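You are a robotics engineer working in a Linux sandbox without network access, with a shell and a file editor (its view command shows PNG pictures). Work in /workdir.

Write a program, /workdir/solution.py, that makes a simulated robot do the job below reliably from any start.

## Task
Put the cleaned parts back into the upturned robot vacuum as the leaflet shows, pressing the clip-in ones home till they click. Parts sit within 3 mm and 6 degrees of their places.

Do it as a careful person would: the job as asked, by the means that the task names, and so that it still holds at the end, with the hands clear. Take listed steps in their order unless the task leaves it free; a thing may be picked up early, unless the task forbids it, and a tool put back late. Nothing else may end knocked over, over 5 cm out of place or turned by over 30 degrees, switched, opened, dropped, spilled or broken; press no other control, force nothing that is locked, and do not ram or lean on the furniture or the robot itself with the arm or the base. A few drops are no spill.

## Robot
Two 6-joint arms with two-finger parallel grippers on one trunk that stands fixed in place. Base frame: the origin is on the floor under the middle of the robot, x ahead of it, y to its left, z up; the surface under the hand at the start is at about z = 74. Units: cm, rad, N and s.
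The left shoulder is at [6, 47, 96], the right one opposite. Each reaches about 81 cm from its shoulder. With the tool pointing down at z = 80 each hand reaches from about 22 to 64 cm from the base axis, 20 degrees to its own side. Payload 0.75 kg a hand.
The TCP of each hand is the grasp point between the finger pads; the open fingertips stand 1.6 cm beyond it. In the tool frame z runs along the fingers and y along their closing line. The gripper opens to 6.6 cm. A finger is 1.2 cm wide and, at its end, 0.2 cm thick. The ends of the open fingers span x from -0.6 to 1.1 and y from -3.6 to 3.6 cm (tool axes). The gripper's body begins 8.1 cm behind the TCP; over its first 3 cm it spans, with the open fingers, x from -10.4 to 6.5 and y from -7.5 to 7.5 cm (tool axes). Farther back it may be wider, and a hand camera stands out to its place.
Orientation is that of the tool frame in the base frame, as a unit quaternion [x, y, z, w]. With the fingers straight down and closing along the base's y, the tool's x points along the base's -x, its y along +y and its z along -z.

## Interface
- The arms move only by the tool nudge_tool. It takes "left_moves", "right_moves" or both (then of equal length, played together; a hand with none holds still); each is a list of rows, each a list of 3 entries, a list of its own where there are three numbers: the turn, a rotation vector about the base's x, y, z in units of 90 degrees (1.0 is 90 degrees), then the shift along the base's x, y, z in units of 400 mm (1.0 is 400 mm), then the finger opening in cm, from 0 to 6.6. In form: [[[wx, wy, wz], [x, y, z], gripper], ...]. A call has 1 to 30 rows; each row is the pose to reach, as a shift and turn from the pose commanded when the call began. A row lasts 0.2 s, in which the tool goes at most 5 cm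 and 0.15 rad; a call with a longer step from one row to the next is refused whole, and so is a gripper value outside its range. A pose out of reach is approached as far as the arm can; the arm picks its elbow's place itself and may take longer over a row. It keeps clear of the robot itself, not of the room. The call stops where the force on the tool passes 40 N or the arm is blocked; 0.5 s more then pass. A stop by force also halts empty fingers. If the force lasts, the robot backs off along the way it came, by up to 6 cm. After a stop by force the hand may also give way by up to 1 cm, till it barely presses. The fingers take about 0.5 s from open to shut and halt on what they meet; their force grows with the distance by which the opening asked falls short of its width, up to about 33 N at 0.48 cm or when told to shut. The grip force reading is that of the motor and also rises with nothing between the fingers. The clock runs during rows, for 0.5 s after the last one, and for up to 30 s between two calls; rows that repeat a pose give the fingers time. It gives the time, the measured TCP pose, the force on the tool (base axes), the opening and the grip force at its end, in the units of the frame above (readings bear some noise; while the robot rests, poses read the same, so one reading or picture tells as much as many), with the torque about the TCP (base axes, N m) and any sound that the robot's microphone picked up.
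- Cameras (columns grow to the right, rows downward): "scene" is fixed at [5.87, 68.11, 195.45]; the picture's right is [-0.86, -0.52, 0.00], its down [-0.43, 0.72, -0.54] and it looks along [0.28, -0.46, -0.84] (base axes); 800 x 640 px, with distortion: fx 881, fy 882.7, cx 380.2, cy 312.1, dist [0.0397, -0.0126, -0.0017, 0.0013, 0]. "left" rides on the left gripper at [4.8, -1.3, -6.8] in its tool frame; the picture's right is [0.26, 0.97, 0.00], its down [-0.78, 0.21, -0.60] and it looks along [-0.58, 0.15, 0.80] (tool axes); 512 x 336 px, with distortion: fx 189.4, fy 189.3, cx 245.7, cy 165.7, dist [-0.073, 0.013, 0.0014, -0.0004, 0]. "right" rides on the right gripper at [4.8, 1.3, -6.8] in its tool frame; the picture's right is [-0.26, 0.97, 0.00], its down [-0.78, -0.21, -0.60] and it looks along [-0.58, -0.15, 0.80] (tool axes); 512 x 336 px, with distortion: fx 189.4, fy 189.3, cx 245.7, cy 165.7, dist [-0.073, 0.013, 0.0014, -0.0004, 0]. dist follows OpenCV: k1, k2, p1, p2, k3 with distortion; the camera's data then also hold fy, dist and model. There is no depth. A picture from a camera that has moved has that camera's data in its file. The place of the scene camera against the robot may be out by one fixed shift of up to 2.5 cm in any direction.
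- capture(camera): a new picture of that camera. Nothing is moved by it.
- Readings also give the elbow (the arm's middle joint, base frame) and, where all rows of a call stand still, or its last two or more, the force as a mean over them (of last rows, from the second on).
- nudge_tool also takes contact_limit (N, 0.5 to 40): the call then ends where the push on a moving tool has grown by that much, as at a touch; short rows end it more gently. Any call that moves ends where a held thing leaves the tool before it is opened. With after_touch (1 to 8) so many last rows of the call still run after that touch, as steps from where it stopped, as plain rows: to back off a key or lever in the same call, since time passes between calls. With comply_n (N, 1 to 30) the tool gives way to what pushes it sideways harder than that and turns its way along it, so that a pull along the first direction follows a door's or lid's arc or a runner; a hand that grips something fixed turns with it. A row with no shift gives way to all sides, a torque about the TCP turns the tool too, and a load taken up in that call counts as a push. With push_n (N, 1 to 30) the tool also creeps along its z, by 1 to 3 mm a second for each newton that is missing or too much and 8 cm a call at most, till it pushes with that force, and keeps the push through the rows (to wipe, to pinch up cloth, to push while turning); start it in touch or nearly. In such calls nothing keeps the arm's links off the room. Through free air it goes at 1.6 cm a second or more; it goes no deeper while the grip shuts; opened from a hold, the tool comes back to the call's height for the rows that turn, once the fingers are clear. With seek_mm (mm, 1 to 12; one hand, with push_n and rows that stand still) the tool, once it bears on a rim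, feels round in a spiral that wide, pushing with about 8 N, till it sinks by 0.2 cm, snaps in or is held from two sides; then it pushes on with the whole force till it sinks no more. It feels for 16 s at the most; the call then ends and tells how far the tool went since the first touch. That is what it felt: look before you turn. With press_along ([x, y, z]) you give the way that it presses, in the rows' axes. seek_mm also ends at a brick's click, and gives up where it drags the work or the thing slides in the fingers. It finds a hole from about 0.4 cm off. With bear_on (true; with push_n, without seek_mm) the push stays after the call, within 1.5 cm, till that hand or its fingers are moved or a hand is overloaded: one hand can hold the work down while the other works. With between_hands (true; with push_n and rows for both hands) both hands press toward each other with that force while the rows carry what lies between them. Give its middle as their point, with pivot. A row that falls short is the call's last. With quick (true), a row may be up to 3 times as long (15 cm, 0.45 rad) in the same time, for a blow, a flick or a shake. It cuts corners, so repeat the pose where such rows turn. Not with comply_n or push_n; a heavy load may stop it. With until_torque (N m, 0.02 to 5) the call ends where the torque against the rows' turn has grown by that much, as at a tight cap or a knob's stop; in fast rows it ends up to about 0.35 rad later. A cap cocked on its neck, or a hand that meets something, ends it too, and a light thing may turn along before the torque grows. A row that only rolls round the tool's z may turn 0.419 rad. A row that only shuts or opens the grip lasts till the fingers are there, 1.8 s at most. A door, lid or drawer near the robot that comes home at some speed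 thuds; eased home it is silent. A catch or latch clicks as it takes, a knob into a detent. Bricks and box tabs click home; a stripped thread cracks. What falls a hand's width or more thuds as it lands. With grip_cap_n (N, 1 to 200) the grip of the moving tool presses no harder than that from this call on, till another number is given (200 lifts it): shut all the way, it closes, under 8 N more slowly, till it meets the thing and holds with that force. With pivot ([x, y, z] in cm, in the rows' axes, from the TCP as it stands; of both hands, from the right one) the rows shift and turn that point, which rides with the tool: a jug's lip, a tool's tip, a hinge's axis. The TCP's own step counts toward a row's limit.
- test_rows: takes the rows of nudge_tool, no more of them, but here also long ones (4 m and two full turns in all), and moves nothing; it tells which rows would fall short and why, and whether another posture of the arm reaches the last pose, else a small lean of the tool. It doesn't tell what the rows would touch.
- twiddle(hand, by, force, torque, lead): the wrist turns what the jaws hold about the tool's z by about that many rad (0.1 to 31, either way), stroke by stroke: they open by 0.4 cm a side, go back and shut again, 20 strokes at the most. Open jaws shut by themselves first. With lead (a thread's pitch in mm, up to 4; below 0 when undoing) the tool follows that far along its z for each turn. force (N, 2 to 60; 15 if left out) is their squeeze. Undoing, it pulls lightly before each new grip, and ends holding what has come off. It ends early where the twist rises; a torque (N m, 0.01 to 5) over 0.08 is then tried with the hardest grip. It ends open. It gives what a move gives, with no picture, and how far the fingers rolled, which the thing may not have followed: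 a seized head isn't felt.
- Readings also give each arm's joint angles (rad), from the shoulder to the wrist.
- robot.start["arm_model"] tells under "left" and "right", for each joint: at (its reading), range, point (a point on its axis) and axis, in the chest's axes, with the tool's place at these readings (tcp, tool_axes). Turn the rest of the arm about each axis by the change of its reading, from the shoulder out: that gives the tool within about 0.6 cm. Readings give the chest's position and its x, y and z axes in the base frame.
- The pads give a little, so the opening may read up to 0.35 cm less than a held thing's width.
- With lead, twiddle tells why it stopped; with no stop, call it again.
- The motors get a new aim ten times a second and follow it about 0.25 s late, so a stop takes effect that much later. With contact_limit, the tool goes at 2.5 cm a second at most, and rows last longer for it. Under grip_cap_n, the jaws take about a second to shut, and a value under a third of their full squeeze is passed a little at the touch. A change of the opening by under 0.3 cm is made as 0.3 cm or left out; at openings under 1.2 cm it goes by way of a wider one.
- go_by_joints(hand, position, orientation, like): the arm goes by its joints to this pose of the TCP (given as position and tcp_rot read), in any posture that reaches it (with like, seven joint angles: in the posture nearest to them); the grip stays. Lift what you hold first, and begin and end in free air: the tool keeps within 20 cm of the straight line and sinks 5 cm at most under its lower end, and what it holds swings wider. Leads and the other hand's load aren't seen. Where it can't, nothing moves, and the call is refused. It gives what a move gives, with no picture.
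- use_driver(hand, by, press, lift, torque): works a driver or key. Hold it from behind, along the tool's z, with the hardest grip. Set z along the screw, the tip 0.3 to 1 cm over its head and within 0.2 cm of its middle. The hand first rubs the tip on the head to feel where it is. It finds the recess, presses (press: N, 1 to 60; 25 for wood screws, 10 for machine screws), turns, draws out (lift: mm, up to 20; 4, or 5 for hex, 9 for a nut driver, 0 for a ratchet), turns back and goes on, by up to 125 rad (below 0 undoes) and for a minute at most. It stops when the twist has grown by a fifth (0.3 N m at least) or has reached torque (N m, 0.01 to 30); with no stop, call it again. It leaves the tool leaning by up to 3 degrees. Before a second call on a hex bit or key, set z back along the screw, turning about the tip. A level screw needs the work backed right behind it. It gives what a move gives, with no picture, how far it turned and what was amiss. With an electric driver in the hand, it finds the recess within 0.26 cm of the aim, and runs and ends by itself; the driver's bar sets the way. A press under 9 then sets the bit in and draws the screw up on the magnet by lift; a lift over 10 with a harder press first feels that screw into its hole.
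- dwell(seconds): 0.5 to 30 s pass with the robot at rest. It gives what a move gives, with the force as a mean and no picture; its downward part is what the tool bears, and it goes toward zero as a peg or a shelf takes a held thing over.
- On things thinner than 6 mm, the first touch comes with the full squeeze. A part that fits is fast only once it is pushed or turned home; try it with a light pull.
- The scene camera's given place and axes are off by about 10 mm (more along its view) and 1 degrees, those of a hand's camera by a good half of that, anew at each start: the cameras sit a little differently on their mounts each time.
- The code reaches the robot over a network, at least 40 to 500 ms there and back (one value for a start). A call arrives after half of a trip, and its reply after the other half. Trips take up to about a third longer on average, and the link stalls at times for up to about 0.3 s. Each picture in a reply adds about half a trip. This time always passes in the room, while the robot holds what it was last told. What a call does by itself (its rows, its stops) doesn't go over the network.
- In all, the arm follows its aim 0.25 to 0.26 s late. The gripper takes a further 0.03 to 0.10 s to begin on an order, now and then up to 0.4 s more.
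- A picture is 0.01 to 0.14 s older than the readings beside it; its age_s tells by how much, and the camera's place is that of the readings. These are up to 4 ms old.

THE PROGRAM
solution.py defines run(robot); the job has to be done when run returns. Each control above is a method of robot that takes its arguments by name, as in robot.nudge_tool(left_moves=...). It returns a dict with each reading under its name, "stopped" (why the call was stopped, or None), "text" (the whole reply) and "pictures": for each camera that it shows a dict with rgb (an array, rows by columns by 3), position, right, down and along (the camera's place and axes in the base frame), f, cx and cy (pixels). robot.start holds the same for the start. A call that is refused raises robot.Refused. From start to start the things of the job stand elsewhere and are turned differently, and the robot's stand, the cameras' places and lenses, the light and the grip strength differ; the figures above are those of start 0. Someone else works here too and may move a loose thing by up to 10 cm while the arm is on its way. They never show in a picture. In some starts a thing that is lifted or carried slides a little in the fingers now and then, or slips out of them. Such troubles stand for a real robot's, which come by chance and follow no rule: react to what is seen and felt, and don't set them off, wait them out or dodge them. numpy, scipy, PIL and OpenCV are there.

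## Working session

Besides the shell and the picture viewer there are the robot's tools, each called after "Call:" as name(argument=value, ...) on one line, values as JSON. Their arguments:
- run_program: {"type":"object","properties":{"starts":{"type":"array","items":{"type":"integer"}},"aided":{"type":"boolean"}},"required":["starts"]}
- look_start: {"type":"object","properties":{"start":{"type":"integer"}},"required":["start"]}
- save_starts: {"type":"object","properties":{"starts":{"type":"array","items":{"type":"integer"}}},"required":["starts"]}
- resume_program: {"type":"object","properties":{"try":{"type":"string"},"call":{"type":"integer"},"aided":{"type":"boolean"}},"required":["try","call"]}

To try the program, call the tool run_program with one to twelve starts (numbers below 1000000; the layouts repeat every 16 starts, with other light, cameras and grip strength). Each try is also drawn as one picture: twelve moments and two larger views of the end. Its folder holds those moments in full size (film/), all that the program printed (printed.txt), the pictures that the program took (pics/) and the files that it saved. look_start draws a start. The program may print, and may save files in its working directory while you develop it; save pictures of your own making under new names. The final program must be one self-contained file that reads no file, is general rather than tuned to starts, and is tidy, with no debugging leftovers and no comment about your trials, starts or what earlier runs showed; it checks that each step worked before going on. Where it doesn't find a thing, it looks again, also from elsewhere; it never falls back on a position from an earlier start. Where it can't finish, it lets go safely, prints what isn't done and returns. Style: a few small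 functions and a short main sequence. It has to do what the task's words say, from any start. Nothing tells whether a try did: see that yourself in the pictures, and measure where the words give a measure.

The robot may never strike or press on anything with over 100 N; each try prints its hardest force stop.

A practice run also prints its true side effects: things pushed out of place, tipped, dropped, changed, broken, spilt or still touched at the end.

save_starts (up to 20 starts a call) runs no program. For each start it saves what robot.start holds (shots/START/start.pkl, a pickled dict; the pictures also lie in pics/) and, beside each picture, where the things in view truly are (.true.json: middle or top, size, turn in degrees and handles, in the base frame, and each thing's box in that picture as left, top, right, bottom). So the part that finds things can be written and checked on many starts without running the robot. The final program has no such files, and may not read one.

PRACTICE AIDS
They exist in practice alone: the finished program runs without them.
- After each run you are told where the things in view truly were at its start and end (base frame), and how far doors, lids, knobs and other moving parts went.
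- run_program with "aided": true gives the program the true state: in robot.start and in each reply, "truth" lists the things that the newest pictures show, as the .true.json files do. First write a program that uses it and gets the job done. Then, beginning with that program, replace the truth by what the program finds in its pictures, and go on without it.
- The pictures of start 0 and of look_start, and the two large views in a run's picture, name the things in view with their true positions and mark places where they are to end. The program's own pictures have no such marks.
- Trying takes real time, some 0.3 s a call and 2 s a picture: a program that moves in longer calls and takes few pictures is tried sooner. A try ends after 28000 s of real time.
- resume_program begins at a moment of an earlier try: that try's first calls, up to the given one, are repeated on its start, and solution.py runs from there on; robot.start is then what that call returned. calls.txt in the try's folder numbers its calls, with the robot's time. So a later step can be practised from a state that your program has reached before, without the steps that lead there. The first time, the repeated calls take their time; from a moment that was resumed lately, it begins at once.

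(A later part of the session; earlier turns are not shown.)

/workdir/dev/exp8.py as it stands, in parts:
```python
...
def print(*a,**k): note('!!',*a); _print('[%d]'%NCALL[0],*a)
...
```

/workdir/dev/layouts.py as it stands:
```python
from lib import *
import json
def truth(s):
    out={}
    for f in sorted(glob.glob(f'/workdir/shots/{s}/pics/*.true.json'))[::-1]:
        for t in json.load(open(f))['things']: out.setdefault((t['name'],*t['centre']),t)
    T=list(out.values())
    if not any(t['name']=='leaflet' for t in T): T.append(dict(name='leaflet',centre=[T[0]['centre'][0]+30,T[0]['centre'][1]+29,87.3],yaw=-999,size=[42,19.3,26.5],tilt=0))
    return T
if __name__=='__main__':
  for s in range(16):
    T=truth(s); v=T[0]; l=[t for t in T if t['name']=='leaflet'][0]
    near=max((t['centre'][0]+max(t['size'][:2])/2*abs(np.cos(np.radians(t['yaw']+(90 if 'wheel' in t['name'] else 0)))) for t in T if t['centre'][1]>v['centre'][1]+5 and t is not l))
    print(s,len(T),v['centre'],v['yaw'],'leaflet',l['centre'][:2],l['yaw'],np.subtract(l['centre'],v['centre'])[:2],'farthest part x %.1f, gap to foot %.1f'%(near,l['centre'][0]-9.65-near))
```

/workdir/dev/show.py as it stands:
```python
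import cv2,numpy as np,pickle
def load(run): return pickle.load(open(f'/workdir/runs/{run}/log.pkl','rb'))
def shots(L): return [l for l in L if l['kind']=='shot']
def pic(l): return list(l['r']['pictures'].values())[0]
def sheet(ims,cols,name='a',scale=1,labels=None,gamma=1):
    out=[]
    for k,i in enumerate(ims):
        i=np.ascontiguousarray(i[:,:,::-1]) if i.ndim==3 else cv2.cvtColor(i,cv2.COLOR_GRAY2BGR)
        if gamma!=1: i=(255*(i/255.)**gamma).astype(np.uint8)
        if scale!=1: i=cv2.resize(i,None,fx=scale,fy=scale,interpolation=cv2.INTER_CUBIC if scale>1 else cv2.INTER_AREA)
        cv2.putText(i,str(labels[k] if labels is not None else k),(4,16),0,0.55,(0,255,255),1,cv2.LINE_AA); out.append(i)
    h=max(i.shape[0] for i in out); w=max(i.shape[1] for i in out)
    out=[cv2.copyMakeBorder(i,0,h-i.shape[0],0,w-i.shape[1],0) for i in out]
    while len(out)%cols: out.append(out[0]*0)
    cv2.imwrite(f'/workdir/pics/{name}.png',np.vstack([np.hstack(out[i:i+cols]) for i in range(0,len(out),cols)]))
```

Call:
run_program(starts=[118,119,127,130,121,116])

```text
start 118: the program ran to its end; ended at 1922 s after 1341 calls; force stops 0; side effects: none; picture: runs/022_start118/film.png
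truly, at the start (base frame, cm): robot vacuum middle [39.0, 3.4, 77.9], turned -84.0 degrees; battery pack middle [23.6, 41.4, 75.0], turned 85.0 degrees; brush roller middle [23.8, -23.5, 75.4], turned -99.0 degrees; brush roller middle [31.1, -24.2, 75.4], turned -96.0 degrees; foam filter middle [38.7, -43.6, 74.6], turned -73.0 degrees; pleated filter middle [24.0, -37.6, 74.7], turned -5.0 degrees; battery cover middle [49.8, 48.8, 74.5], turned 30.0 degrees; drive wheel unit middle [26.1, 29.1, 75.6], turned -159.0 degrees; drive wheel unit middle [36.4, 27.1, 76.7], turned -62.0 degrees; swivel caster middle [36.5, 36.1, 75.7], turned 13.0 degrees; side brush middle [46.7, 32.6, 74.8], turned -138.0 degrees; side brush middle [56.1, 34.0, 74.8], turned 92.0 degrees; roller guard middle [39.7, -26.6, 75.2], turned -85.0 degrees; dust cassette middle [64.7, -14.1, 76.0], turned 39.0 degrees; cassette lid middle [68.3, -28.3, 74.5], turned 77.0 degrees; leaflet middle [69.5, 31.4, 87.3], turned -90.0 degrees
truly, at the end (base frame, cm): robot vacuum middle [39.1, 3.4, 77.9], turned -83.0 degrees; brush roller middle [37.9, 3.3, 80.2], turned -83.0 degrees; brush roller middle [41.2, 3.6, 80.2], turned -84.0 degrees; battery cover middle [32.1, 2.6, 80.9], turned -84.0 degrees; drive wheel unit middle [40.9, -7.7, 80.7], turned 97.0 degrees; drive wheel unit middle [38.2, 14.7, 80.8], turned 97.0 degrees; swivel caster middle [26.7, 2.0, 81.3], turned -82.0 degrees; side brush middle [30.6, -6.6, 81.9], turned -81.0 degrees; side brush middle [28.5, 11.3, 81.9], turned -84.0 degrees; roller guard middle [39.6, 3.5, 81.5], turned 96.0 degrees; dust cassette middle [48.3, 4.5, 79.4], turned -83.0 degrees; cassette lid middle [48.3, 4.5, 81.3], turned 96.0 degrees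; leaflet middle [69.5, 31.4, 87.3], turned -90.0 degrees
the fingers met something above the battery pack
the fingers met something above the dust cassette
the cassette lid has tipped in the fingers
the side brush has turned on its stub

start 119: the program ran to its end; ended at 1705 s after 1174 calls; force stops 0; side effects: none; picture: runs/022_start119/film.png
truly, at the start (base frame, cm): robot vacuum middle [45.1, -7.0, 77.9], turned -90.0 degrees; battery pack middle [52.4, 26.0, 75.0], turned 15.0 degrees; brush roller middle [28.9, -37.0, 75.4], turned 90.0 degrees; brush roller middle [34.5, -33.5, 75.4], turned -95.0 degrees; foam filter middle [44.7, -53.7, 74.6], turned 50.0 degrees; pleated filter middle [55.2, -54.0, 74.7], turned 168.0 degrees; battery cover middle [42.0, 40.6, 74.5], turned 10.0 degrees; drive wheel unit middle [40.5, 13.2, 76.7], turned -64.0 degrees; drive wheel unit middle [42.5, 22.2, 75.6], turned -1.0 degrees; swivel caster middle [34.6, 29.9, 75.7], turned -131.0 degrees; side brush middle [55.1, 18.3, 74.8], turned -22.0 degrees; side brush middle [52.7, 37.3, 74.8], turned 51.0 degrees; roller guard middle [46.2, -39.0, 75.2], turned -98.0 degrees; dust cassette middle [69.7, -24.8, 76.0], turned -68.0 degrees; cassette lid middle [68.5, -47.2, 74.5], turned -62.0 degrees; leaflet middle [73.3, 18.8, 87.3], turned -94.0 degrees
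truly, at the end (base frame, cm): robot vacuum middle [44.3, -7.2, 77.9], turned -92.0 degrees; brush roller middle [43.2, -7.2, 80.2], turned -91.0 degrees; brush roller middle [46.3, -7.4, 80.2], turned -91.0 degrees; battery cover middle [37.3, -7.0, 80.9], turned 89.0 degrees; drive wheel unit middle [45.1, 4.1, 80.8], turned 88.0 degrees; drive wheel unit middle [44.5, -18.6, 80.8], turned -92.0 degrees; swivel caster middle [31.9, -6.9, 81.3], turned 87.0 degrees; side brush middle [34.4, -16.0, 81.9], turned -91.0 degrees; side brush middle [34.9, 2.0, 81.9], turned -92.0 degrees; roller guard middle [44.8, -7.2, 81.5], turned -92.0 degrees; dust cassette middle [53.6, -7.5, 79.4], turned -92.0 degrees; cassette lid middle [53.6, -7.5, 81.3], turned 88.0 degrees
the fingers met something above the dust cassette
a part is no longer in the fingers

start 127: the program ran to its end; ended at 1696 s after 1188 calls; force stops 0; side effects: none; picture: runs/022_start127/film.png
truly, at the start (base frame, cm): robot vacuum middle [49.6, 2.6, 77.9], turned -91.0 degrees; battery pack middle [37.1, 28.4, 75.0], turned 106.0 degrees; brush roller middle [32.8, -23.8, 75.4], turned -96.0 degrees; brush roller middle [41.0, -24.4, 75.4], turned -107.0 degrees; foam filter middle [38.3, -42.6, 74.6], turned -13.0 degrees; battery cover middle [38.5, 40.2, 74.5], turned 94.0 degrees; drive wheel unit middle [52.8, 24.1, 75.6], turned -112.0 degrees; drive wheel unit middle [48.3, 41.5, 75.6], turned 87.0 degrees; swivel caster middle [49.3, 48.3, 75.7], turned -158.0 degrees; side brush middle [58.6, 33.9, 74.8], turned -21.0 degrees; side brush middle [59.1, 52.4, 74.8], turned 62.0 degrees; roller guard middle [56.0, -24.0, 75.2], turned -97.0 degrees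; dust cassette middle [68.7, -39.0, 76.0], turned 172.0 degrees; cassette lid middle [71.3, -24.6, 74.5], turned 75.0 degrees
truly, at the end (base frame, cm): robot vacuum middle [47.5, -0.5, 77.9], turned -101.0 degrees; brush roller middle [46.4, -0.3, 80.2], turned -101.0 degrees; brush roller middle [49.6, -0.9, 80.2], turned -101.0 degrees; battery cover middle [40.7, 0.9, 80.9], turned -101.0 degrees; drive wheel unit middle [50.2, 10.5, 80.7], turned -101.0 degrees; drive wheel unit middle [45.8, -11.7, 80.7], turned 79.0 degrees; swivel caster middle [35.4, 1.9, 81.3], turned 78.0 degrees; side brush middle [36.4, -7.5, 81.9], turned -101.0 degrees; side brush middle [39.9, 10.2, 81.9], turned -101.0 degrees; roller guard middle [48.0, -0.6, 81.5], turned -101.0 degrees; dust cassette middle [56.7, -2.3, 79.4], turned -101.0 degrees; cassette lid middle [56.7, -2.3, 81.3], turned 79.0 degrees

start 130: the program ran to its end; ended at 2000 s after 1188 calls; force stops 0; side effects: none; picture: runs/022_start130/film.png
truly, at the start (base frame, cm): robot vacuum middle [45.1, 3.0, 77.9], turned -90.0 degrees; battery pack middle [31.4, 45.4, 75.0], turned 106.0 degrees; brush roller middle [33.7, -30.8, 75.4], turned 111.0 degrees; brush roller middle [26.7, -4.6, 75.4], turned -90.0 degrees; foam filter middle [31.6, -44.2, 74.6], turned -115.0 degrees; pleated filter middle [35.8, -18.8, 74.7], turned -26.0 degrees; battery cover middle [46.1, 48.0, 74.5], turned 136.0 degrees; drive wheel unit middle [38.1, 22.9, 75.6], turned -94.0 degrees; drive wheel unit middle [38.1, 33.8, 75.6], turned 28.0 degrees; swivel caster middle [29.2, 26.2, 75.7], turned -122.0 degrees; side brush middle [58.2, 37.6, 74.8], turned 87.0 degrees; side brush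 middle [56.3, 26.7, 74.8], turned -149.0 degrees; roller guard middle [45.0, -22.7, 75.2], turned -91.0 degrees; dust cassette middle [63.1, -20.5, 76.0], turned 26.0 degrees; cassette lid middle [60.9, -37.3, 74.5], turned 143.0 degrees
truly, at the end (base frame, cm): robot vacuum middle [43.4, 0.0, 77.9], turned -97.0 degrees; brush roller middle [42.3, 0.2, 80.2], turned -97.0 degrees; brush roller middle [45.5, -0.3, 80.2], turned -97.0 degrees; battery cover middle [36.4, 0.8, 80.9], turned -97.0 degrees; drive wheel unit middle [45.2, 11.1, 80.8], turned 83.0 degrees; drive wheel unit middle [42.5, -11.3, 80.7], turned 83.0 degrees; swivel caster middle [31.1, 1.5, 81.3], turned -99.0 degrees; side brush middle [34.9, 10.1, 81.9], turned -97.0 degrees; side brush middle [32.8, -7.8, 81.9], turned 79.0 degrees; roller guard middle [43.9, -0.1, 81.5], turned -97.0 degrees; dust cassette middle [52.6, -1.2, 79.4], turned -97.0 degrees; cassette lid middle [52.6, -1.2, 81.3], turned -97.0 degrees

start 121: the program ran to its end; ended at 1952 s after 1269 calls; force stops 0; side effects: none; picture: runs/022_start121/film.png
truly, at the start (base frame, cm): robot vacuum middle [50.4, -7.6, 77.9], turned -90.0 degrees; battery pack middle [53.5, 24.0, 75.0], turned 128.0 degrees; brush roller middle [31.4, -26.4, 75.4], turned -91.0 degrees; brush roller middle [38.5, -32.1, 75.4], turned -97.0 degrees; foam filter middle [36.7, -44.8, 74.6], turned -177.0 degrees; pleated filter middle [38.7, -59.9, 74.7], turned -75.0 degrees; battery cover middle [46.1, 35.9, 74.5], turned 118.0 degrees; drive wheel unit middle [62.3, 40.2, 75.6], turned 83.0 degrees; drive wheel unit middle [37.5, 28.8, 75.6], turned 177.0 degrees; swivel caster middle [38.8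, 21.2, 75.7], turned 10.0 degrees; side brush middle [58.8, 14.8, 74.8], turned 172.0 degrees; side brush middle [60.5, 28.3, 74.8], turned 94.0 degrees; roller guard middle [68.5, -32.3, 75.2], turned -163.0 degrees; dust cassette middle [49.8, -54.4, 76.0], turned 13.0 degrees; cassette lid middle [62.0, -44.4, 74.5], turned 16.0 degrees
truly, at the end (base frame, cm): robot vacuum middle [49.1, -10.4, 77.9], turned -97.0 degrees; brush roller middle [48.0, -10.3, 80.2], turned -97.0 degrees; brush roller middle [51.2, -10.7, 80.2], turned -97.0 degrees; battery cover middle [42.1, -9.5, 80.9], turned -98.0 degrees; drive wheel unit middle [51.0, 0.8, 80.8], turned -97.0 degrees; drive wheel unit middle [48.1, -21.7, 80.8], turned 83.0 degrees; swivel caster middle [36.8, -8.8, 81.3], turned 82.0 degrees; side brush middle [40.7, -0.3, 81.9], turned 82.0 degrees; side brush middle [38.4, -18.1, 81.9], turned 82.0 degrees; roller guard middle [49.6, -10.5, 81.5], turned -97.0 degrees; dust cassette middle [58.3, -11.6, 79.4], turned -97.0 degrees; cassette lid middle [58.3, -11.6, 81.3], turned 83.0 degrees

start 116: the program ran to its end; ended at 1875 s after 1226 calls; force stops 0; side effects: none; picture: runs/022_start116/film.png
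truly, at the start (base frame, cm): robot vacuum middle [51.6, -6.6, 77.9], turned -91.0 degrees; battery pack middle [43.9, 37.4, 75.0], turned 65.0 degrees; brush roller middle [31.8, -25.3, 75.4], turned 85.0 degrees; brush roller middle [43.9, -51.4, 75.4], turned -175.0 degrees; foam filter middle [33.7, -41.1, 74.6], turned 162.0 degrees; pleated filter middle [36.5, -58.2, 74.7], turned -156.0 degrees; battery cover middle [62.6, 29.0, 74.5], turned -150.0 degrees; drive wheel unit middle [51.4, 18.5, 75.6], turned -163.0 degrees; drive wheel unit middle [38.4, 22.1, 75.6], turned 79.0 degrees; swivel caster middle [35.4, 38.9, 75.7], turned 8.0 degrees; side brush middle [60.8, 18.4, 74.8], turned -49.0 degrees; side brush middle [51.6, 37.4, 74.8], turned 86.0 degrees; roller guard middle [44.6, -34.7, 75.2], turned -101.0 degrees; dust cassette middle [76.5, -26.5, 76.0], turned -19.0 degrees; cassette lid middle [64.1, -50.5, 74.5], turned -32.0 degrees
truly, at the end (base frame, cm): robot vacuum middle [49.5, -9.3, 77.9], turned -100.0 degrees; brush roller middle [48.5, -9.0, 80.2], turned -101.0 degrees; brush roller middle [51.6, -9.6, 80.2], turned -100.0 degrees; battery cover middle [42.6, -8.0, 80.9], turned 80.0 degrees; drive wheel unit middle [48.0, -20.5, 80.8], turned 80.0 degrees; drive wheel unit middle [52.0, 1.7, 80.8], turned 80.0 degrees; swivel caster middle [37.3, -7.1, 81.3], turned 80.0 degrees; side brush middle [38.5, -16.4, 81.9], turned 79.0 degrees; side brush middle [41.7, 1.3, 81.9], turned 78.0 degrees; roller guard middle [50.0, -9.4, 81.5], turned 80.0 degrees; dust cassette middle [58.7, -10.9, 79.4], turned -100.0 degrees; cassette lid middle [58.7, -10.9, 81.3], turned 80.0 degrees
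```

```bash
cd /workdir; ls runs/022_start118; ls runs/022_start118/film | head -20; cat runs/022_start118/printed.txt; cat dev/hooks.py dev/trace.py dev/exp8.py
```

```text
calls.txt
film
film.png
pics
printed.txt
solution.py
00_0s.png
01_53s.png
02_108s.png
03_180s.png
04_277s.png
05_428s.png
06_691s.png
07_854s.png
08_1055s.png
09_1300s.png
10_1601s.png
11_1922s.png
the fingers met something above the battery pack
the fingers met something above the dust cassette
the cassette lid has tipped in the fingers
the side brush has turned on its stub


# ======== dev hooks
import pickle, time
np.set_printoptions(precision=2, suppress=True, linewidth=200)
LOG = []
NCALL = [0]
def note(*a):
    _print('[%d]' % NCALL[0], *a, file=TRACE, flush=True)
TRACE = open('trace.txt', 'w'); _print = print
def print(*a, **k): note('!!', *a)
class Spy:
    def __init__(s, robot): s._r = robot
    def __getattr__(s, k):
        v = getattr(s._r, k)
        if k in ('start', 'Refused') or not callable(v): return v
        def call(**kw):
            r = v(**kw); NCALL[0] += 1
            keep = {a: b for a, b in r.items() if a not in ('pictures',)}
            if k == 'capture':
                d = dict(list(r['pictures'].values())[0]); d['png'] = cv2.imencode('.png', np.asarray(d.pop('rgb')))[1].tobytes(); keep['pic'] = d
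            LOG.append(dict(n=NCALL[0], call=k, args=kw, r=keep)); return r
        return call
_look = Arm.look
def look(self):
    p = _look(self); LOG[-1].update(side=self.side, place=p.place.copy(), tool=self.tool, w=self.width, white=np.percentile(self.whites[:25], 65, axis=0)); p.n = NCALL[0]; return p
Arm.look = look
_send = Arm.send
def send(self, path, **o):
    ok = _send(self, path, **o); LOG[-1].update(side=self.side, q=self.q.copy(), tool=self.tool, slack=self.slack.copy()); return ok
Arm.send = send
def save(): pickle.dump(LOG, open('log.pkl', 'wb'))


# ======== dev tracing
import traceback
def fmt(T): x=untwist(T); return ('%s %s'%(x[:3].round(2).tolist(),np.degrees(x[3:]).round(1).tolist())).replace(',','')
STATE={}
def truth_of(kind,near):
    for l in LOG[::-1]:
        c=[t for t in l['r'].get('truth',[]) if t['name'].split()[-1]==kind.name.split()[-1] and (t['name'].split()[0]==kind.name.split()[0] or 'filter' not in t['name'])]
        v=[t for t in l['r'].get('truth',[]) if t['name']=='robot vacuum']
        if c and v:
            D=pose(v[0]['centre'][:2]+[81.])@spin(Z,v[0]['yaw']); t=min(c,key=lambda t:np.linalg.norm(np.array(t['centre'])-near))
            return 'TRUE deck xy %s foot %.1f yaw %.0f tilt %s vac %s %s'%(apply(inv(D),t['centre'])[:2].round(1),t['foot_top_z'][0]-81,(t['yaw']-v[0]['yaw']+180)%360-180,t['tilt'],v[0]['centre'][:2],v[0]['yaw'])
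        if l['call']=='capture': return ''
    return ''
def wrap(owner,name,after):
    f=globals()[name] if owner is None else getattr(owner,name)
    def g(*a,**k):
        n=NCALL[0]; r=f(*a,**k); msg=after(r,*a,**k)
        if msg: note(name,'n%d'%(NCALL[0]-n),' '.join(msg.split()))
        return r
    if owner is None: globals()[name]=g
    else: setattr(owner,name,g)
def tiltof(T): return int(round(np.degrees(np.arccos(-T[2,2]))*(1 if T[2,0]>0 else -1)))
def snap(b): LOG[-1]['bench']=dict(deck=b.deck,home=b.home,bounds=b.bounds,parts=[(p.kind.name,p.place,p.seated) for p in b.parts],arms={s:(a.zero,a.mount) for s,a in b.arms.items()})
wrap(None,'drag',lambda r,b,part,by:'%s by %s %s'%(part.kind.name,by,truth_of(part.kind,part.last_seen)))
wrap(None,'rub',lambda r,b,step,part:'%s %s'%(part.kind.name,truth_of(part.kind,b.seat(step)[:3,3])))
wrap(None,'pull_vacuum',lambda r,b,step:'%.1f cm %.0f deg'%apart(b.home,b.deck))
wrap(None,'choose_route',lambda r,b,step,part,sh:snap(b) or 'NONE %s at %s'%(part.kind.name,part.place[:3,3]) if r is None else snap(b) or '%s %s w%.1f tilt %d/%d turn %s from %s to %s'%(step.kind.name,r[0],r[1].width,tiltof(part.place@r[1].tool),tiltof(r[2]@r[1].tool),r[3],part.place[:2,3].round(),r[2][:2,3].round()))
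def lastcap(): return [l for l in LOG if l['call']=='capture'][-1]
def _chk(r,load,picture=None,hiders=(),margin=0):
    lastcap().setdefault('fits',[]).append((load.part.kind.name,r.place))
    return 'q%.2f w%.2f held %s'%(r.quality/load.part.kind.usual,load.arm.width,fmt(load.held@load.grasp.tool))
wrap(Load,'check',_chk)
def _dk(r,b,p,step):
    lastcap().setdefault('fits',[]).append(('deck',r.place)); old=STATE.get('deck',b.deck); STATE['deck']=b.deck
    rel=''
    if b.load:
        rel='| rel '+fmt(inv(b.seat(step))@b.load.place@(spin(Z,180) if (inv(b.seat(step))@b.load.place)[0,0]<0 else np.eye(4)))+' '+truth_of(step.kind,b.load.place[:3,3]).split(' vac')[0]
    return 'q%.2f a%.0f d %s %s'%(r.quality,r.amount,untwist(inv(old)@b.deck)[:3].round(2),rel)
wrap(None,'find_deck_again',_dk)
def _fa(r,b,p,part):
    lastcap().setdefault('fits',[]).append((part.kind.name,part.place)); return None if r else 'NOT FOUND'
wrap(None,'find_again',_fa)
wrap(Arm,'lower',lambda r,a,goal,point=TIP*Z:'above %.2f off %s rot %s F %s'%(r,(apply(a.tool,point)-apply(goal,point))[:2],np.degrees(untwist(a.tool@inv(goal))[3:]).round(1),a.force))
wrap(Arm,'approach',lambda r,a,goal,pts,w:'%s rot %s'%((apply(a.tool,pts)-apply(goal,pts)).mean(0),np.degrees(untwist(a.tool@inv(goal))[3:]).round(1)))
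wrap(Arm,'lean',lambda r,a,f:'%s tip %s F %s'%(f[2],apply(a.tool,TIP*Z),a.force))
def _in(r,b,step,part):
    if part.place is None: return 'LOST '+truth_of(step.kind,part.last_seen)
    lastcap().setdefault('fits',[]).append((part.kind.name,part.place)); return '%s %s %s'%(r,fmt(inv(b.seat(step,part.place))@part.place),truth_of(step.kind,part.place[:3,3]))
wrap(None,'lies_in_bay',_in)
wrap(None,'press',lambda r,b,step,part:('HOME' if r else 'NOT HOME')+' clicked %s'%b.clicked)
wrap(None,'take_stock',lambda r,b,P:[p.kind.name for p in b.parts if p.place is None] and 'missing %s'%[p.kind.name for p in b.parts if p.place is None])
_send2=Arm.send
def send2(self,poses,**o):
    n=len(LOG); ok=_send2(self,poses,**o); r=LOG[-1]['r']
    if not ok: note('STOP',r['stopped'],[(k,v) for k,v in r.items() if 'reach' in k])
    for l in LOG[n:]:
        if 'heard' in l['r']: note('HEARD',l['r']['heard'],'F',self.force)
    return ok
Arm.send=send2


# ======== dev: the real run, traced
import resource
def print(*a,**k): note('!!',*a); _print('[%d]'%NCALL[0],*a)
wrap(None,'turn_on_stub',lambda r,b,step,part:lastcap().setdefault('fits',[]).append((part.kind.name,part.place)) or '%.1f %s'%(r,fmt(inv(b.seat(step,part.place))@part.place)))
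wrap(None,'survey',lambda r,b:snap(b) or 'deck %s %.1f'%(b.deck[:3,3],heading(b.deck)))
_run=run
def run(robot):
    try: _run(Spy(robot))
    except Exception: note(traceback.format_exc()); _print('CRASH')
    finally: save(); note('END cpu',time.process_time(),'MB',resource.getrusage(0).ru_maxrss//1024)
```

View /workdir/runs/022_start119/film.png

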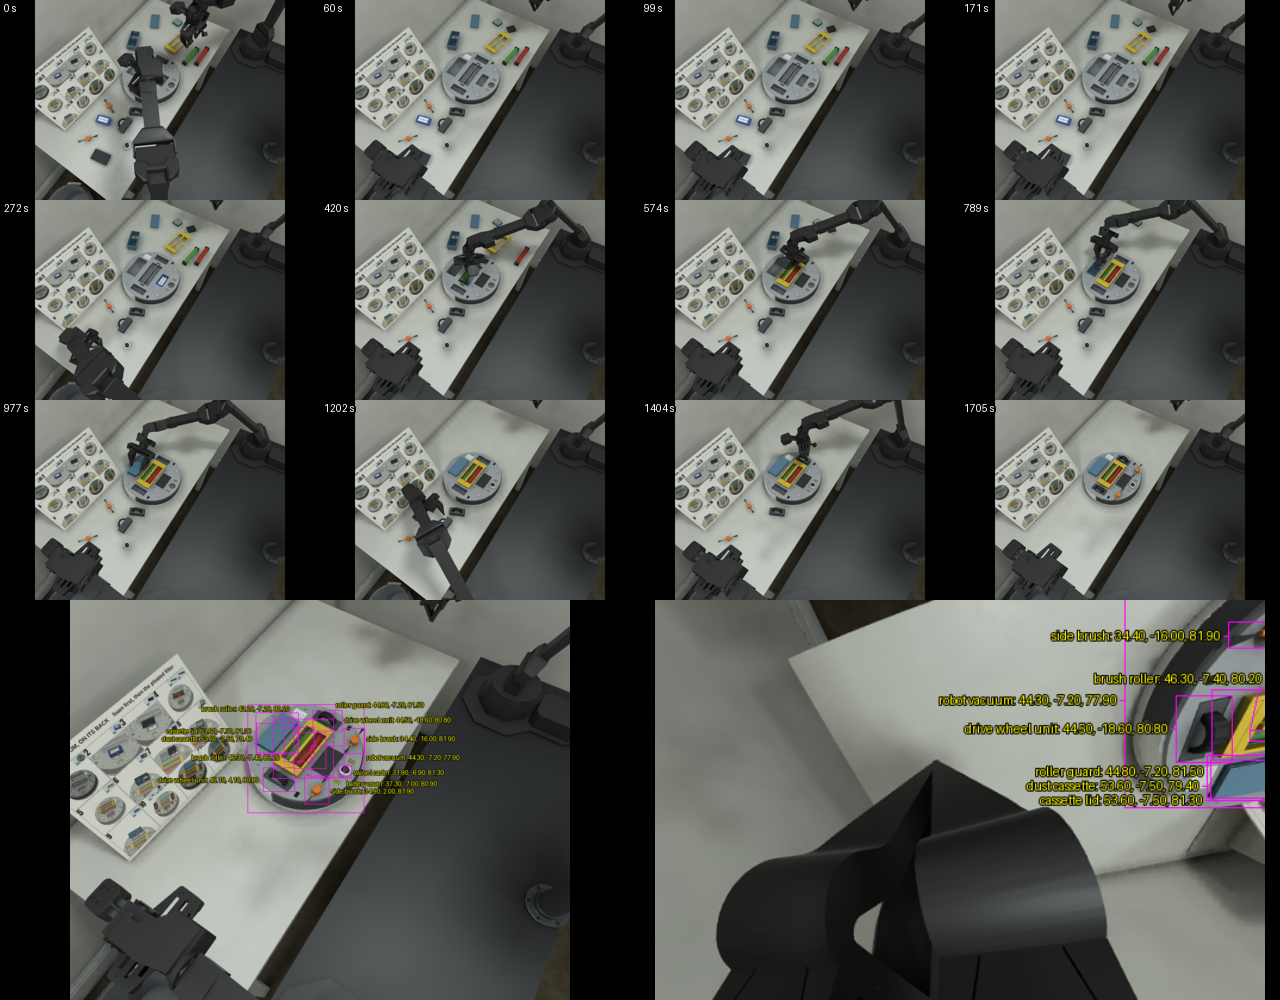

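```bash
cd /workdir/dev; cat > judge.py <<'EOF'
import re,sys,numpy as np
SEAT={'brush roller':[(0,2.11,80.2),(0,-1.15,80.2)],'battery cover':[(0,-7.01,80.9)],'drive wheel unit':[(11.3,.48,80.7),(-11.3,.48,80.7)],'swivel caster':[(0,-12.4,81.25)],
'side brush':[(9.02,-9.69,81.85),(-9.02,-9.69,81.85)],'roller guard':[(0,.48,81.45)],'dust cassette':[(0,9.28,79.45)],'cassette lid':[(0,9.28,81.3)],'battery pack':[(0,-7.01,79.2)]}
for line in sys.stdin:
    it=[(n.strip(),np.array(eval(c)),float(a)) for n,c,a in re.findall(r'([a-z ]+) middle (\[[^\]]*\]), turned (-?[\d.]+)',line)]
    if not it: continue
    v=[i for i in it if i[0]=='robot vacuum'][0]; a=np.radians(v[2]); R=np.array([[np.cos(a),np.sin(a)],[-np.sin(a),np.cos(a)]]); out=[]
    for n,c,y in it:
        if n in SEAT:
            p=np.r_[R@(c-v[1])[:2],c[2]]; d=min((p-s for s in SEAT[n]),key=np.linalg.norm); t=(y-v[2]+90)%180-90
            out.append((np.linalg.norm(d[:2]),abs(d[2]),0 if 'caster' in n else abs(t),n))
        elif n not in('robot vacuum','leaflet'): out.append((99,99,99,n))
    print(line[:4],len(out),'parts; worst xy %.2f (%s) z %.2f (%s) turn %.0f (%s)'%sum(((lambda m:(m[k],m[3]))(max(out,key=lambda o:o[k])) for k in range(3)),()))
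EOF
python3 judge.py <<'EOF'
118: robot vacuum middle [39.1, 3.4, 77.9], turned -83.0 degrees; brush roller middle [37.9, 3.3, 80.2], turned -83.0 degrees; brush roller middle [41.2, 3.6, 80.2], turned -84.0 degrees; battery cover middle [32.1, 2.6, 80.9], turned -84.0 degrees; drive wheel unit middle [40.9, -7.7, 80.7], turned 97.0 degrees; drive wheel unit middle [38.2, 14.7, 80.8], turned 97.0 degrees; swivel caster middle [26.7, 2.0, 81.3], turned -82.0 degrees; side brush middle [30.6, -6.6, 81.9], turned -81.0 degrees; side brush middle [28.5, 11.3, 81.9], turned -84.0 degrees; roller guard middle [39.6, 3.5, 81.5], turned 96.0 degrees; dust cassette middle [48.3, 4.5, 79.4], turned -83.0 degrees; cassette lid middle [48.3, 4.5, 81.3], turned 96.0 degrees
119: robot vacuum middle [44.3, -7.2, 77.9], turned -92.0 degrees; brush roller middle [43.2, -7.2, 80.2], turned -91.0 degrees; brush roller middle [46.3, -7.4, 80.2], turned -91.0 degrees; battery cover middle [37.3, -7.0, 80.9], turned 89.0 degrees; drive wheel unit middle [45.1, 4.1, 80.8], turned 88.0 degrees; drive wheel unit middle [44.5, -18.6, 80.8], turned -92.0 degrees; swivel caster middle [31.9, -6.9, 81.3], turned 87.0 degrees; side brush middle [34.4, -16.0, 81.9], turned -91.0 degrees; side brush middle [34.9, 2.0, 81.9], turned -92.0 degrees; roller guard middle [44.8, -7.2, 81.5], turned -92.0 degrees; dust cassette middle [53.6, -7.5, 79.4], turned -92.0 degrees; cassette lid middle [53.6, -7.5, 81.3], turned 88.0 degrees
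127: robot vacuum middle [47.5, -0.5, 77.9], turned -101.0 degrees; brush roller middle [46.4, -0.3, 80.2], turned -101.0 degrees; brush roller middle [49.6, -0.9, 80.2], turned -101.0 degrees; battery cover middle [40.7, 0.9, 80.9], turned -101.0 degrees; drive wheel unit middle [50.2, 10.5, 80.7], turned -101.0 degrees; drive wheel unit middle [45.8, -11.7, 80.7], turned 79.0 degrees; swivel caster middle [35.4, 1.9, 81.3], turned 78.0 degrees; side brush middle [36.4, -7.5, 81.9], turned -101.0 degrees; side brush middle [39.9, 10.2, 81.9], turned -101.0 degrees; roller guard middle [48.0, -0.6, 81.5], turned -101.0 degrees; dust cassette middle [56.7, -2.3, 79.4], turned -101.0 degrees; cassette lid middle [56.7, -2.3, 81.3], turned 79.0 degrees
130: robot vacuum middle [43.4, 0.0, 77.9], turned -97.0 degrees; brush roller middle [42.3, 0.2, 80.2], turned -97.0 degrees; brush roller middle [45.5, -0.3, 80.2], turned -97.0 degrees; battery cover middle [36.4, 0.8, 80.9], turned -97.0 degrees; drive wheel unit middle [45.2, 11.1, 80.8], turned 83.0 degrees; drive wheel unit middle [42.5, -11.3, 80.7], turned 83.0 degrees; swivel caster middle [31.1, 1.5, 81.3], turned -99.0 degrees; side brush middle [34.9, 10.1, 81.9], turned -97.0 degrees; side brush middle [32.8, -7.8, 81.9], turned 79.0 degrees; roller guard middle [43.9, -0.1, 81.5], turned -97.0 degrees; dust cassette middle [52.6, -1.2, 79.4], turned -97.0 degrees; cassette lid middle [52.6, -1.2, 81.3], turned -97.0 degrees
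121: robot vacuum middle [49.1, -10.4, 77.9], turned -97.0 degrees; brush roller middle [48.0, -10.3, 80.2], turned -97.0 degrees; brush roller middle [51.2, -10.7, 80.2], turned -97.0 degrees; battery cover middle [42.1, -9.5, 80.9], turned -98.0 degrees; drive wheel unit middle [51.0, 0.8, 80.8], turned -97.0 degrees; drive wheel unit middle [48.1, -21.7, 80.8], turned 83.0 degrees; swivel caster middle [36.8, -8.8, 81.3], turned 82.0 degrees; side brush middle [40.7, -0.3, 81.9], turned 82.0 degrees; side brush middle [38.4, -18.1, 81.9], turned 82.0 degrees; roller guard middle [49.6, -10.5, 81.5], turned -97.0 degrees; dust cassette middle [58.3, -11.6, 79.4], turned -97.0 degrees; cassette lid middle [58.3, -11.6, 81.3], turned 83.0 degrees
116: robot vacuum middle [49.5, -9.3, 77.9], turned -100.0 degrees; brush roller middle [48.5, -9.0, 80.2], turned -101.0 degrees; brush roller middle [51.6, -9.6, 80.2], turned -100.0 degrees; battery cover middle [42.6, -8.0, 80.9], turned 80.0 degrees; drive wheel unit middle [48.0, -20.5, 80.8], turned 80.0 degrees; drive wheel unit middle [52.0, 1.7, 80.8], turned 80.0 degrees; swivel caster middle [37.3, -7.1, 81.3], turned 80.0 degrees; side brush middle [38.5, -16.4, 81.9], turned 79.0 degrees; side brush middle [41.7, 1.3, 81.9], turned 78.0 degrees; roller guard middle [50.0, -9.4, 81.5], turned 80.0 degrees; dust cassette middle [58.7, -10.9, 79.4], turned -100.0 degrees; cassette lid middle [58.7, -10.9, 81.3], turned 80.0 degrees
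EOF
cat > ends.py <<'EOF'
import sys,glob,cv2,numpy as np
ims=[]
for d in sorted(glob.glob('/workdir/runs/%s_*'%sys.argv[1])):
    f=sorted(glob.glob(d+'/film/*.png')); row=[]
    for k in (-1,):
        im=cv2.imread(f[k]); im=cv2.resize(im[60:400,180:620],(528,408)); cv2.putText(im,d.split('_')[-1],(5,20),0,.7,(0,0,255),2); ims.append(im)
while len(ims)%3: ims.append(ims[0]*0)
cv2.imwrite('/workdir/pics/a.png',np.vstack([np.hstack(ims[i:i+3]) for i in range(0,len(ims),3)]))
EOF
python3 ends.py 022; cat lib.py feas.py
```

```text
118: 11 parts; worst xy 0.17 (side brush) z 0.10 (drive wheel unit) turn 2 (side brush)
119: 11 parts; worst xy 0.17 (brush roller) z 0.10 (drive wheel unit) turn 1 (brush roller)
127: 11 parts; worst xy 0.19 (side brush) z 0.05 (side brush) turn 0 (brush roller)
130: 11 parts; worst xy 0.12 (side brush) z 0.10 (drive wheel unit) turn 4 (side brush)
121: 11 parts; worst xy 0.12 (side brush) z 0.10 (drive wheel unit) turn 1 (battery cover)
116: 11 parts; worst xy 0.18 (side brush) z 0.10 (drive wheel unit) turn 2 (side brush)
"""dev: load the source modules into one namespace, plus log helpers"""
import glob,pickle,sys,os,time
for _f in sorted(glob.glob('/workdir/src/[a-z]_*.py')): exec(compile(open(_f).read(),_f,'exec'))
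from show import *
from scipy.spatial.transform import Rotation
np.set_printoptions(precision=3,suppress=True,linewidth=200)
def reading_(r,side): return pose(r[side+'_position'],Rotation.from_quat(r[side+'_tcp_rot']).as_matrix())
def drawfit(p,shape,place,img=None,s=1,others=(),gamma=0.65):
    if img is None: img=cv2.resize((255*np.clip(p.rgb*0.75,0,1)**gamma).astype(np.uint8),None,fx=s,fy=s,interpolation=cv2.INTER_CUBIC)
    T,o=p.seen_from_camera(place,others); f=p.probe(shape,T,o,2)
    if f is None: return img
    w=nearest_edges(f,np.zeros(len(f['px'])),1.0)[1]
    for x,w,sh in zip(f['px'],w,f['share']):
        q=((x+0.5)*s-0.5).round().astype(int); cv2.circle(img,(int(q[0]),int(q[1])),0 if s<2.5 else 1,(0,255,0) if w>0.25*sh else (255,0,0),-1)
    return img
def cropfit(p,shape,place,size=250,others=(),half=None):
    T=inv(p.place)@place; px=p.project(apply(T,shape.rows[:,:3])); px=px[p.inside(px,-30)]
    if len(px)==0: return np.zeros((size,size,3),np.uint8)
    c=(px.min(0)+px.max(0))/2; h=half or np.ptp(px,axis=0).max()*0.6+5; s=size/(2*h)
    M=np.array([[s,0,size/2-s*c[0]],[0,s,size/2-s*c[1]]]); img=cv2.warpAffine((255*np.clip(p.rgb*0.75,0,1)**0.65).astype(np.uint8),M,(size,size),flags=cv2.INTER_CUBIC)
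    T,o=p.seen_from_camera(place,others); f=p.probe(shape,T,o,2)
    if f is None: return img
    w=nearest_edges(f,np.zeros(len(f['px'])),1.0)[1]
    for x,w,sh in zip(f['px'],w,f['share']):
        q=(M@np.r_[x,1]).round().astype(int); cv2.circle(img,(int(q[0]),int(q[1])),1,(0,255,0) if w>0.25*sh else (255,0,0),-1)
    return img
KN={'battery pack':BATTERY,'battery cover':COVER,'roller guard':GUARD,'dust cassette':CASSETTE,'foam filter':FOAM,'pleated filter':PLEATED,'cassette lid':LID,'side brush':BRUSH,'swivel caster':CASTER,'drive wheel unit':WHEEL}
def logpic(l):
    d=dict(l['r']['pic']); d['rgb']=cv2.imdecode(np.frombuffer(d['png'],np.uint8),1)
    p=Picture(d,l['white'],l['place']); p.blocks=[(finger_lumps(l['w']),l['tool'],0.1)]; p.n=l['n']; p.raw=d['rgb']; p.tool=l['tool']; p.truth=l['r'].get('truth',[]); return p
def logpics(run,a=0,b=10**9): return [logpic(l) for l in load(run) if l['call']=='capture' and 'place' in l and a<=l['n']<=b]
class FakeArm:
    def __init__(s,side): s.side=side
_B=Bench
def Bench(arms,deck):
    b=_B(arms); b.deck=b.home=deck; return b
def bench_at(L,n):
    s=[x['bench'] for x in L if 'bench' in x and x['n']<=n][-1]; b=Bench([FakeArm('left'),FakeArm('right')],s['deck']); b.bounds=s.get('bounds')
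    for p,(nm,T,seated) in zip(b.parts,s['parts']): p.place,p.seated=T,seated
    for a in b.arms.values(): a.parked=False
    return b
KINDS={k.name:k for k in globals().copy().values() if isinstance(k,Kind)}
def overlay(run,ns,cols=2,s=1.5,name='a',L=None,draw=True):
    L=L or load(run); ims=[]; lab=[]
    for l in L:
        if l['n'] in ns and l['call']=='capture' and 'place' in l:
            p=logpic(l); img=drawfit(p,Shape().ring(pose(),.01,0,0,MARK,ANY),pose((0,0,-999)),s=s); fits=l.get('fits',[]) if draw else []
            for nm,T in fits:
                oth=[(KINDS[n].shape,U,0.1) for n,U in fits if n!='deck'] if nm=='deck' else []
                img=drawfit(p,DECK if nm=='deck' else KINDS[nm].shape,T,img,s=s,others=oth)
            ims.append(img); lab.append(l['n'])
    sheet(ims,cols,name,labels=lab)
def moves(run,a,b,L=None):
    L=L or load(run); prev=None
    for l in L:
        if not a-1<=l['n']<=b or l['call']!='nudge_tool' or 'tool' not in l: continue
        s=l['side']; r=l['r']; tip=apply(l['tool'],TIP*Z); mv=np.array(l['args'][s+'_moves'][-1][1])*40; c=np.delete(r[s+'_joint angles'],2)
        if prev is not None: print(l['n'],len(l['args'][s+'_moves']),'cmd',mv.round(2),'mv',(tip-prev[0]).round(2),'tip',tip.round(2),'dq',np.degrees(c-prev[1]).round(1),'F',r[s+'_ft_force'])
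        prev=tip,c
from layouts import *
def world(s,rng=None):
    T=truth(s); v=T[0]; deck=pose(v['centre'][:2]+[81.])@spin(Z,v['yaw']); b=Bench([FakeArm('left'),FakeArm('right')],deck); n=0
    for a in b.arms.values(): a.parked=False
    for t in T:
        if t['name'] not in('leaflet','robot vacuum'):
            k=KN.get(t['name'])
            if k is None: k=(GREEN_ROLLER,RED_ROLLER)[n]; n+=1
            next(p for p in b.parts if p.kind is k and p.place is None).place=pose(t['centre'][:2]+[74.])@spin(Z,t['yaw'])@(ON_SIDE if t['tilt']>45 else pose())
    b.mark_bounds()
    return b
def tilt(T): return int(round(np.degrees(np.arccos(-T[2,2]))*(1 if T[2,0]>0 else -1)))
def short(k): return k.name.split()[0][:4]+k.name.split()[1][:1]
def route_for(b,step,part):
    goals=[raised(b.seat(step)@spin(Z,t),step.release) for t in step.kind.turns]; obs=b.obstacles(part)
    r=plan_route(step.kind,part.place,goals,resting_spots(b,part),obs)
    return r,goals
if __name__=='__main__':
  for s in map(int,sys.argv[1:]) if sys.argv[1:] else range(16):
    b=world(s); out=[]; t0=time.time()
    for step in STEPS:
        part=next(p for p in b.parts if p.kind is step.kind and not p.seated); k=step.kind
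        if k is CASSETTE: out.append('(%.1f)'%max(reach_costs(st.kind, goals_of(b, st, b.seat(step) @ st.seat)).min() for st in STEPS if st.within))
        if k is CASSETTE and far_off(b):
            d=pose(3.2*unit((SHOULDER['right']-b.deck[:3,3])*[1,1,0]))@turned(b.deck,-8); out.append('PULL')
            for p in b.parts:
                if p.seated: p.place=d@inv(b.deck)@p.place
            b.deck=d
        r,goals=route_for(b,step,part)
        for _ in range(2):
            if not r:
                try: by=choose_drag(b,step,part); touch_pose(b,part.top,part)
                except Trouble as t: out.append(str(t)[:12]); break
                part.place=pose(by)@part.place; out.append('drag%s'%by[:2].round().astype(int)); r,goals=route_for(b,step,part)
        if not r: out.append('%s:FAIL(%s)'%(short(k),'pick' if not np.isfinite(reach_costs(k,[part.place])).any() else 'goal' if not np.isfinite(reach_costs(k,goals)).any() else 'hit'))
        else:
            txt=[];cur=part.place
            for side,g,to in r: txt.append('%s%d/%d'%(side[0].upper(),tilt(cur@g.tool),tilt(to@g.tool))); cur=to
            gc=strain(r[-1][0],r[-1][2]@r[-1][1].tool)
            if len(r)>1 or gc>2.5: out.append(short(k)+':'+'>'.join(txt)+('[%.0f]'%gc if gc>2.5 else '')+'ROUGH'*r[-1][1].rough)
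        part.place,part.seated=b.seat(step),True
        try: sd,T=touch_pose(b,part.top,part)
        except Trouble: out.append(short(k)+':NOTOUCH')
    print(s,b.deck[:2,3].round(0),' '.join(out),'%.0fs'%(time.time()-t0),flush=True)
```

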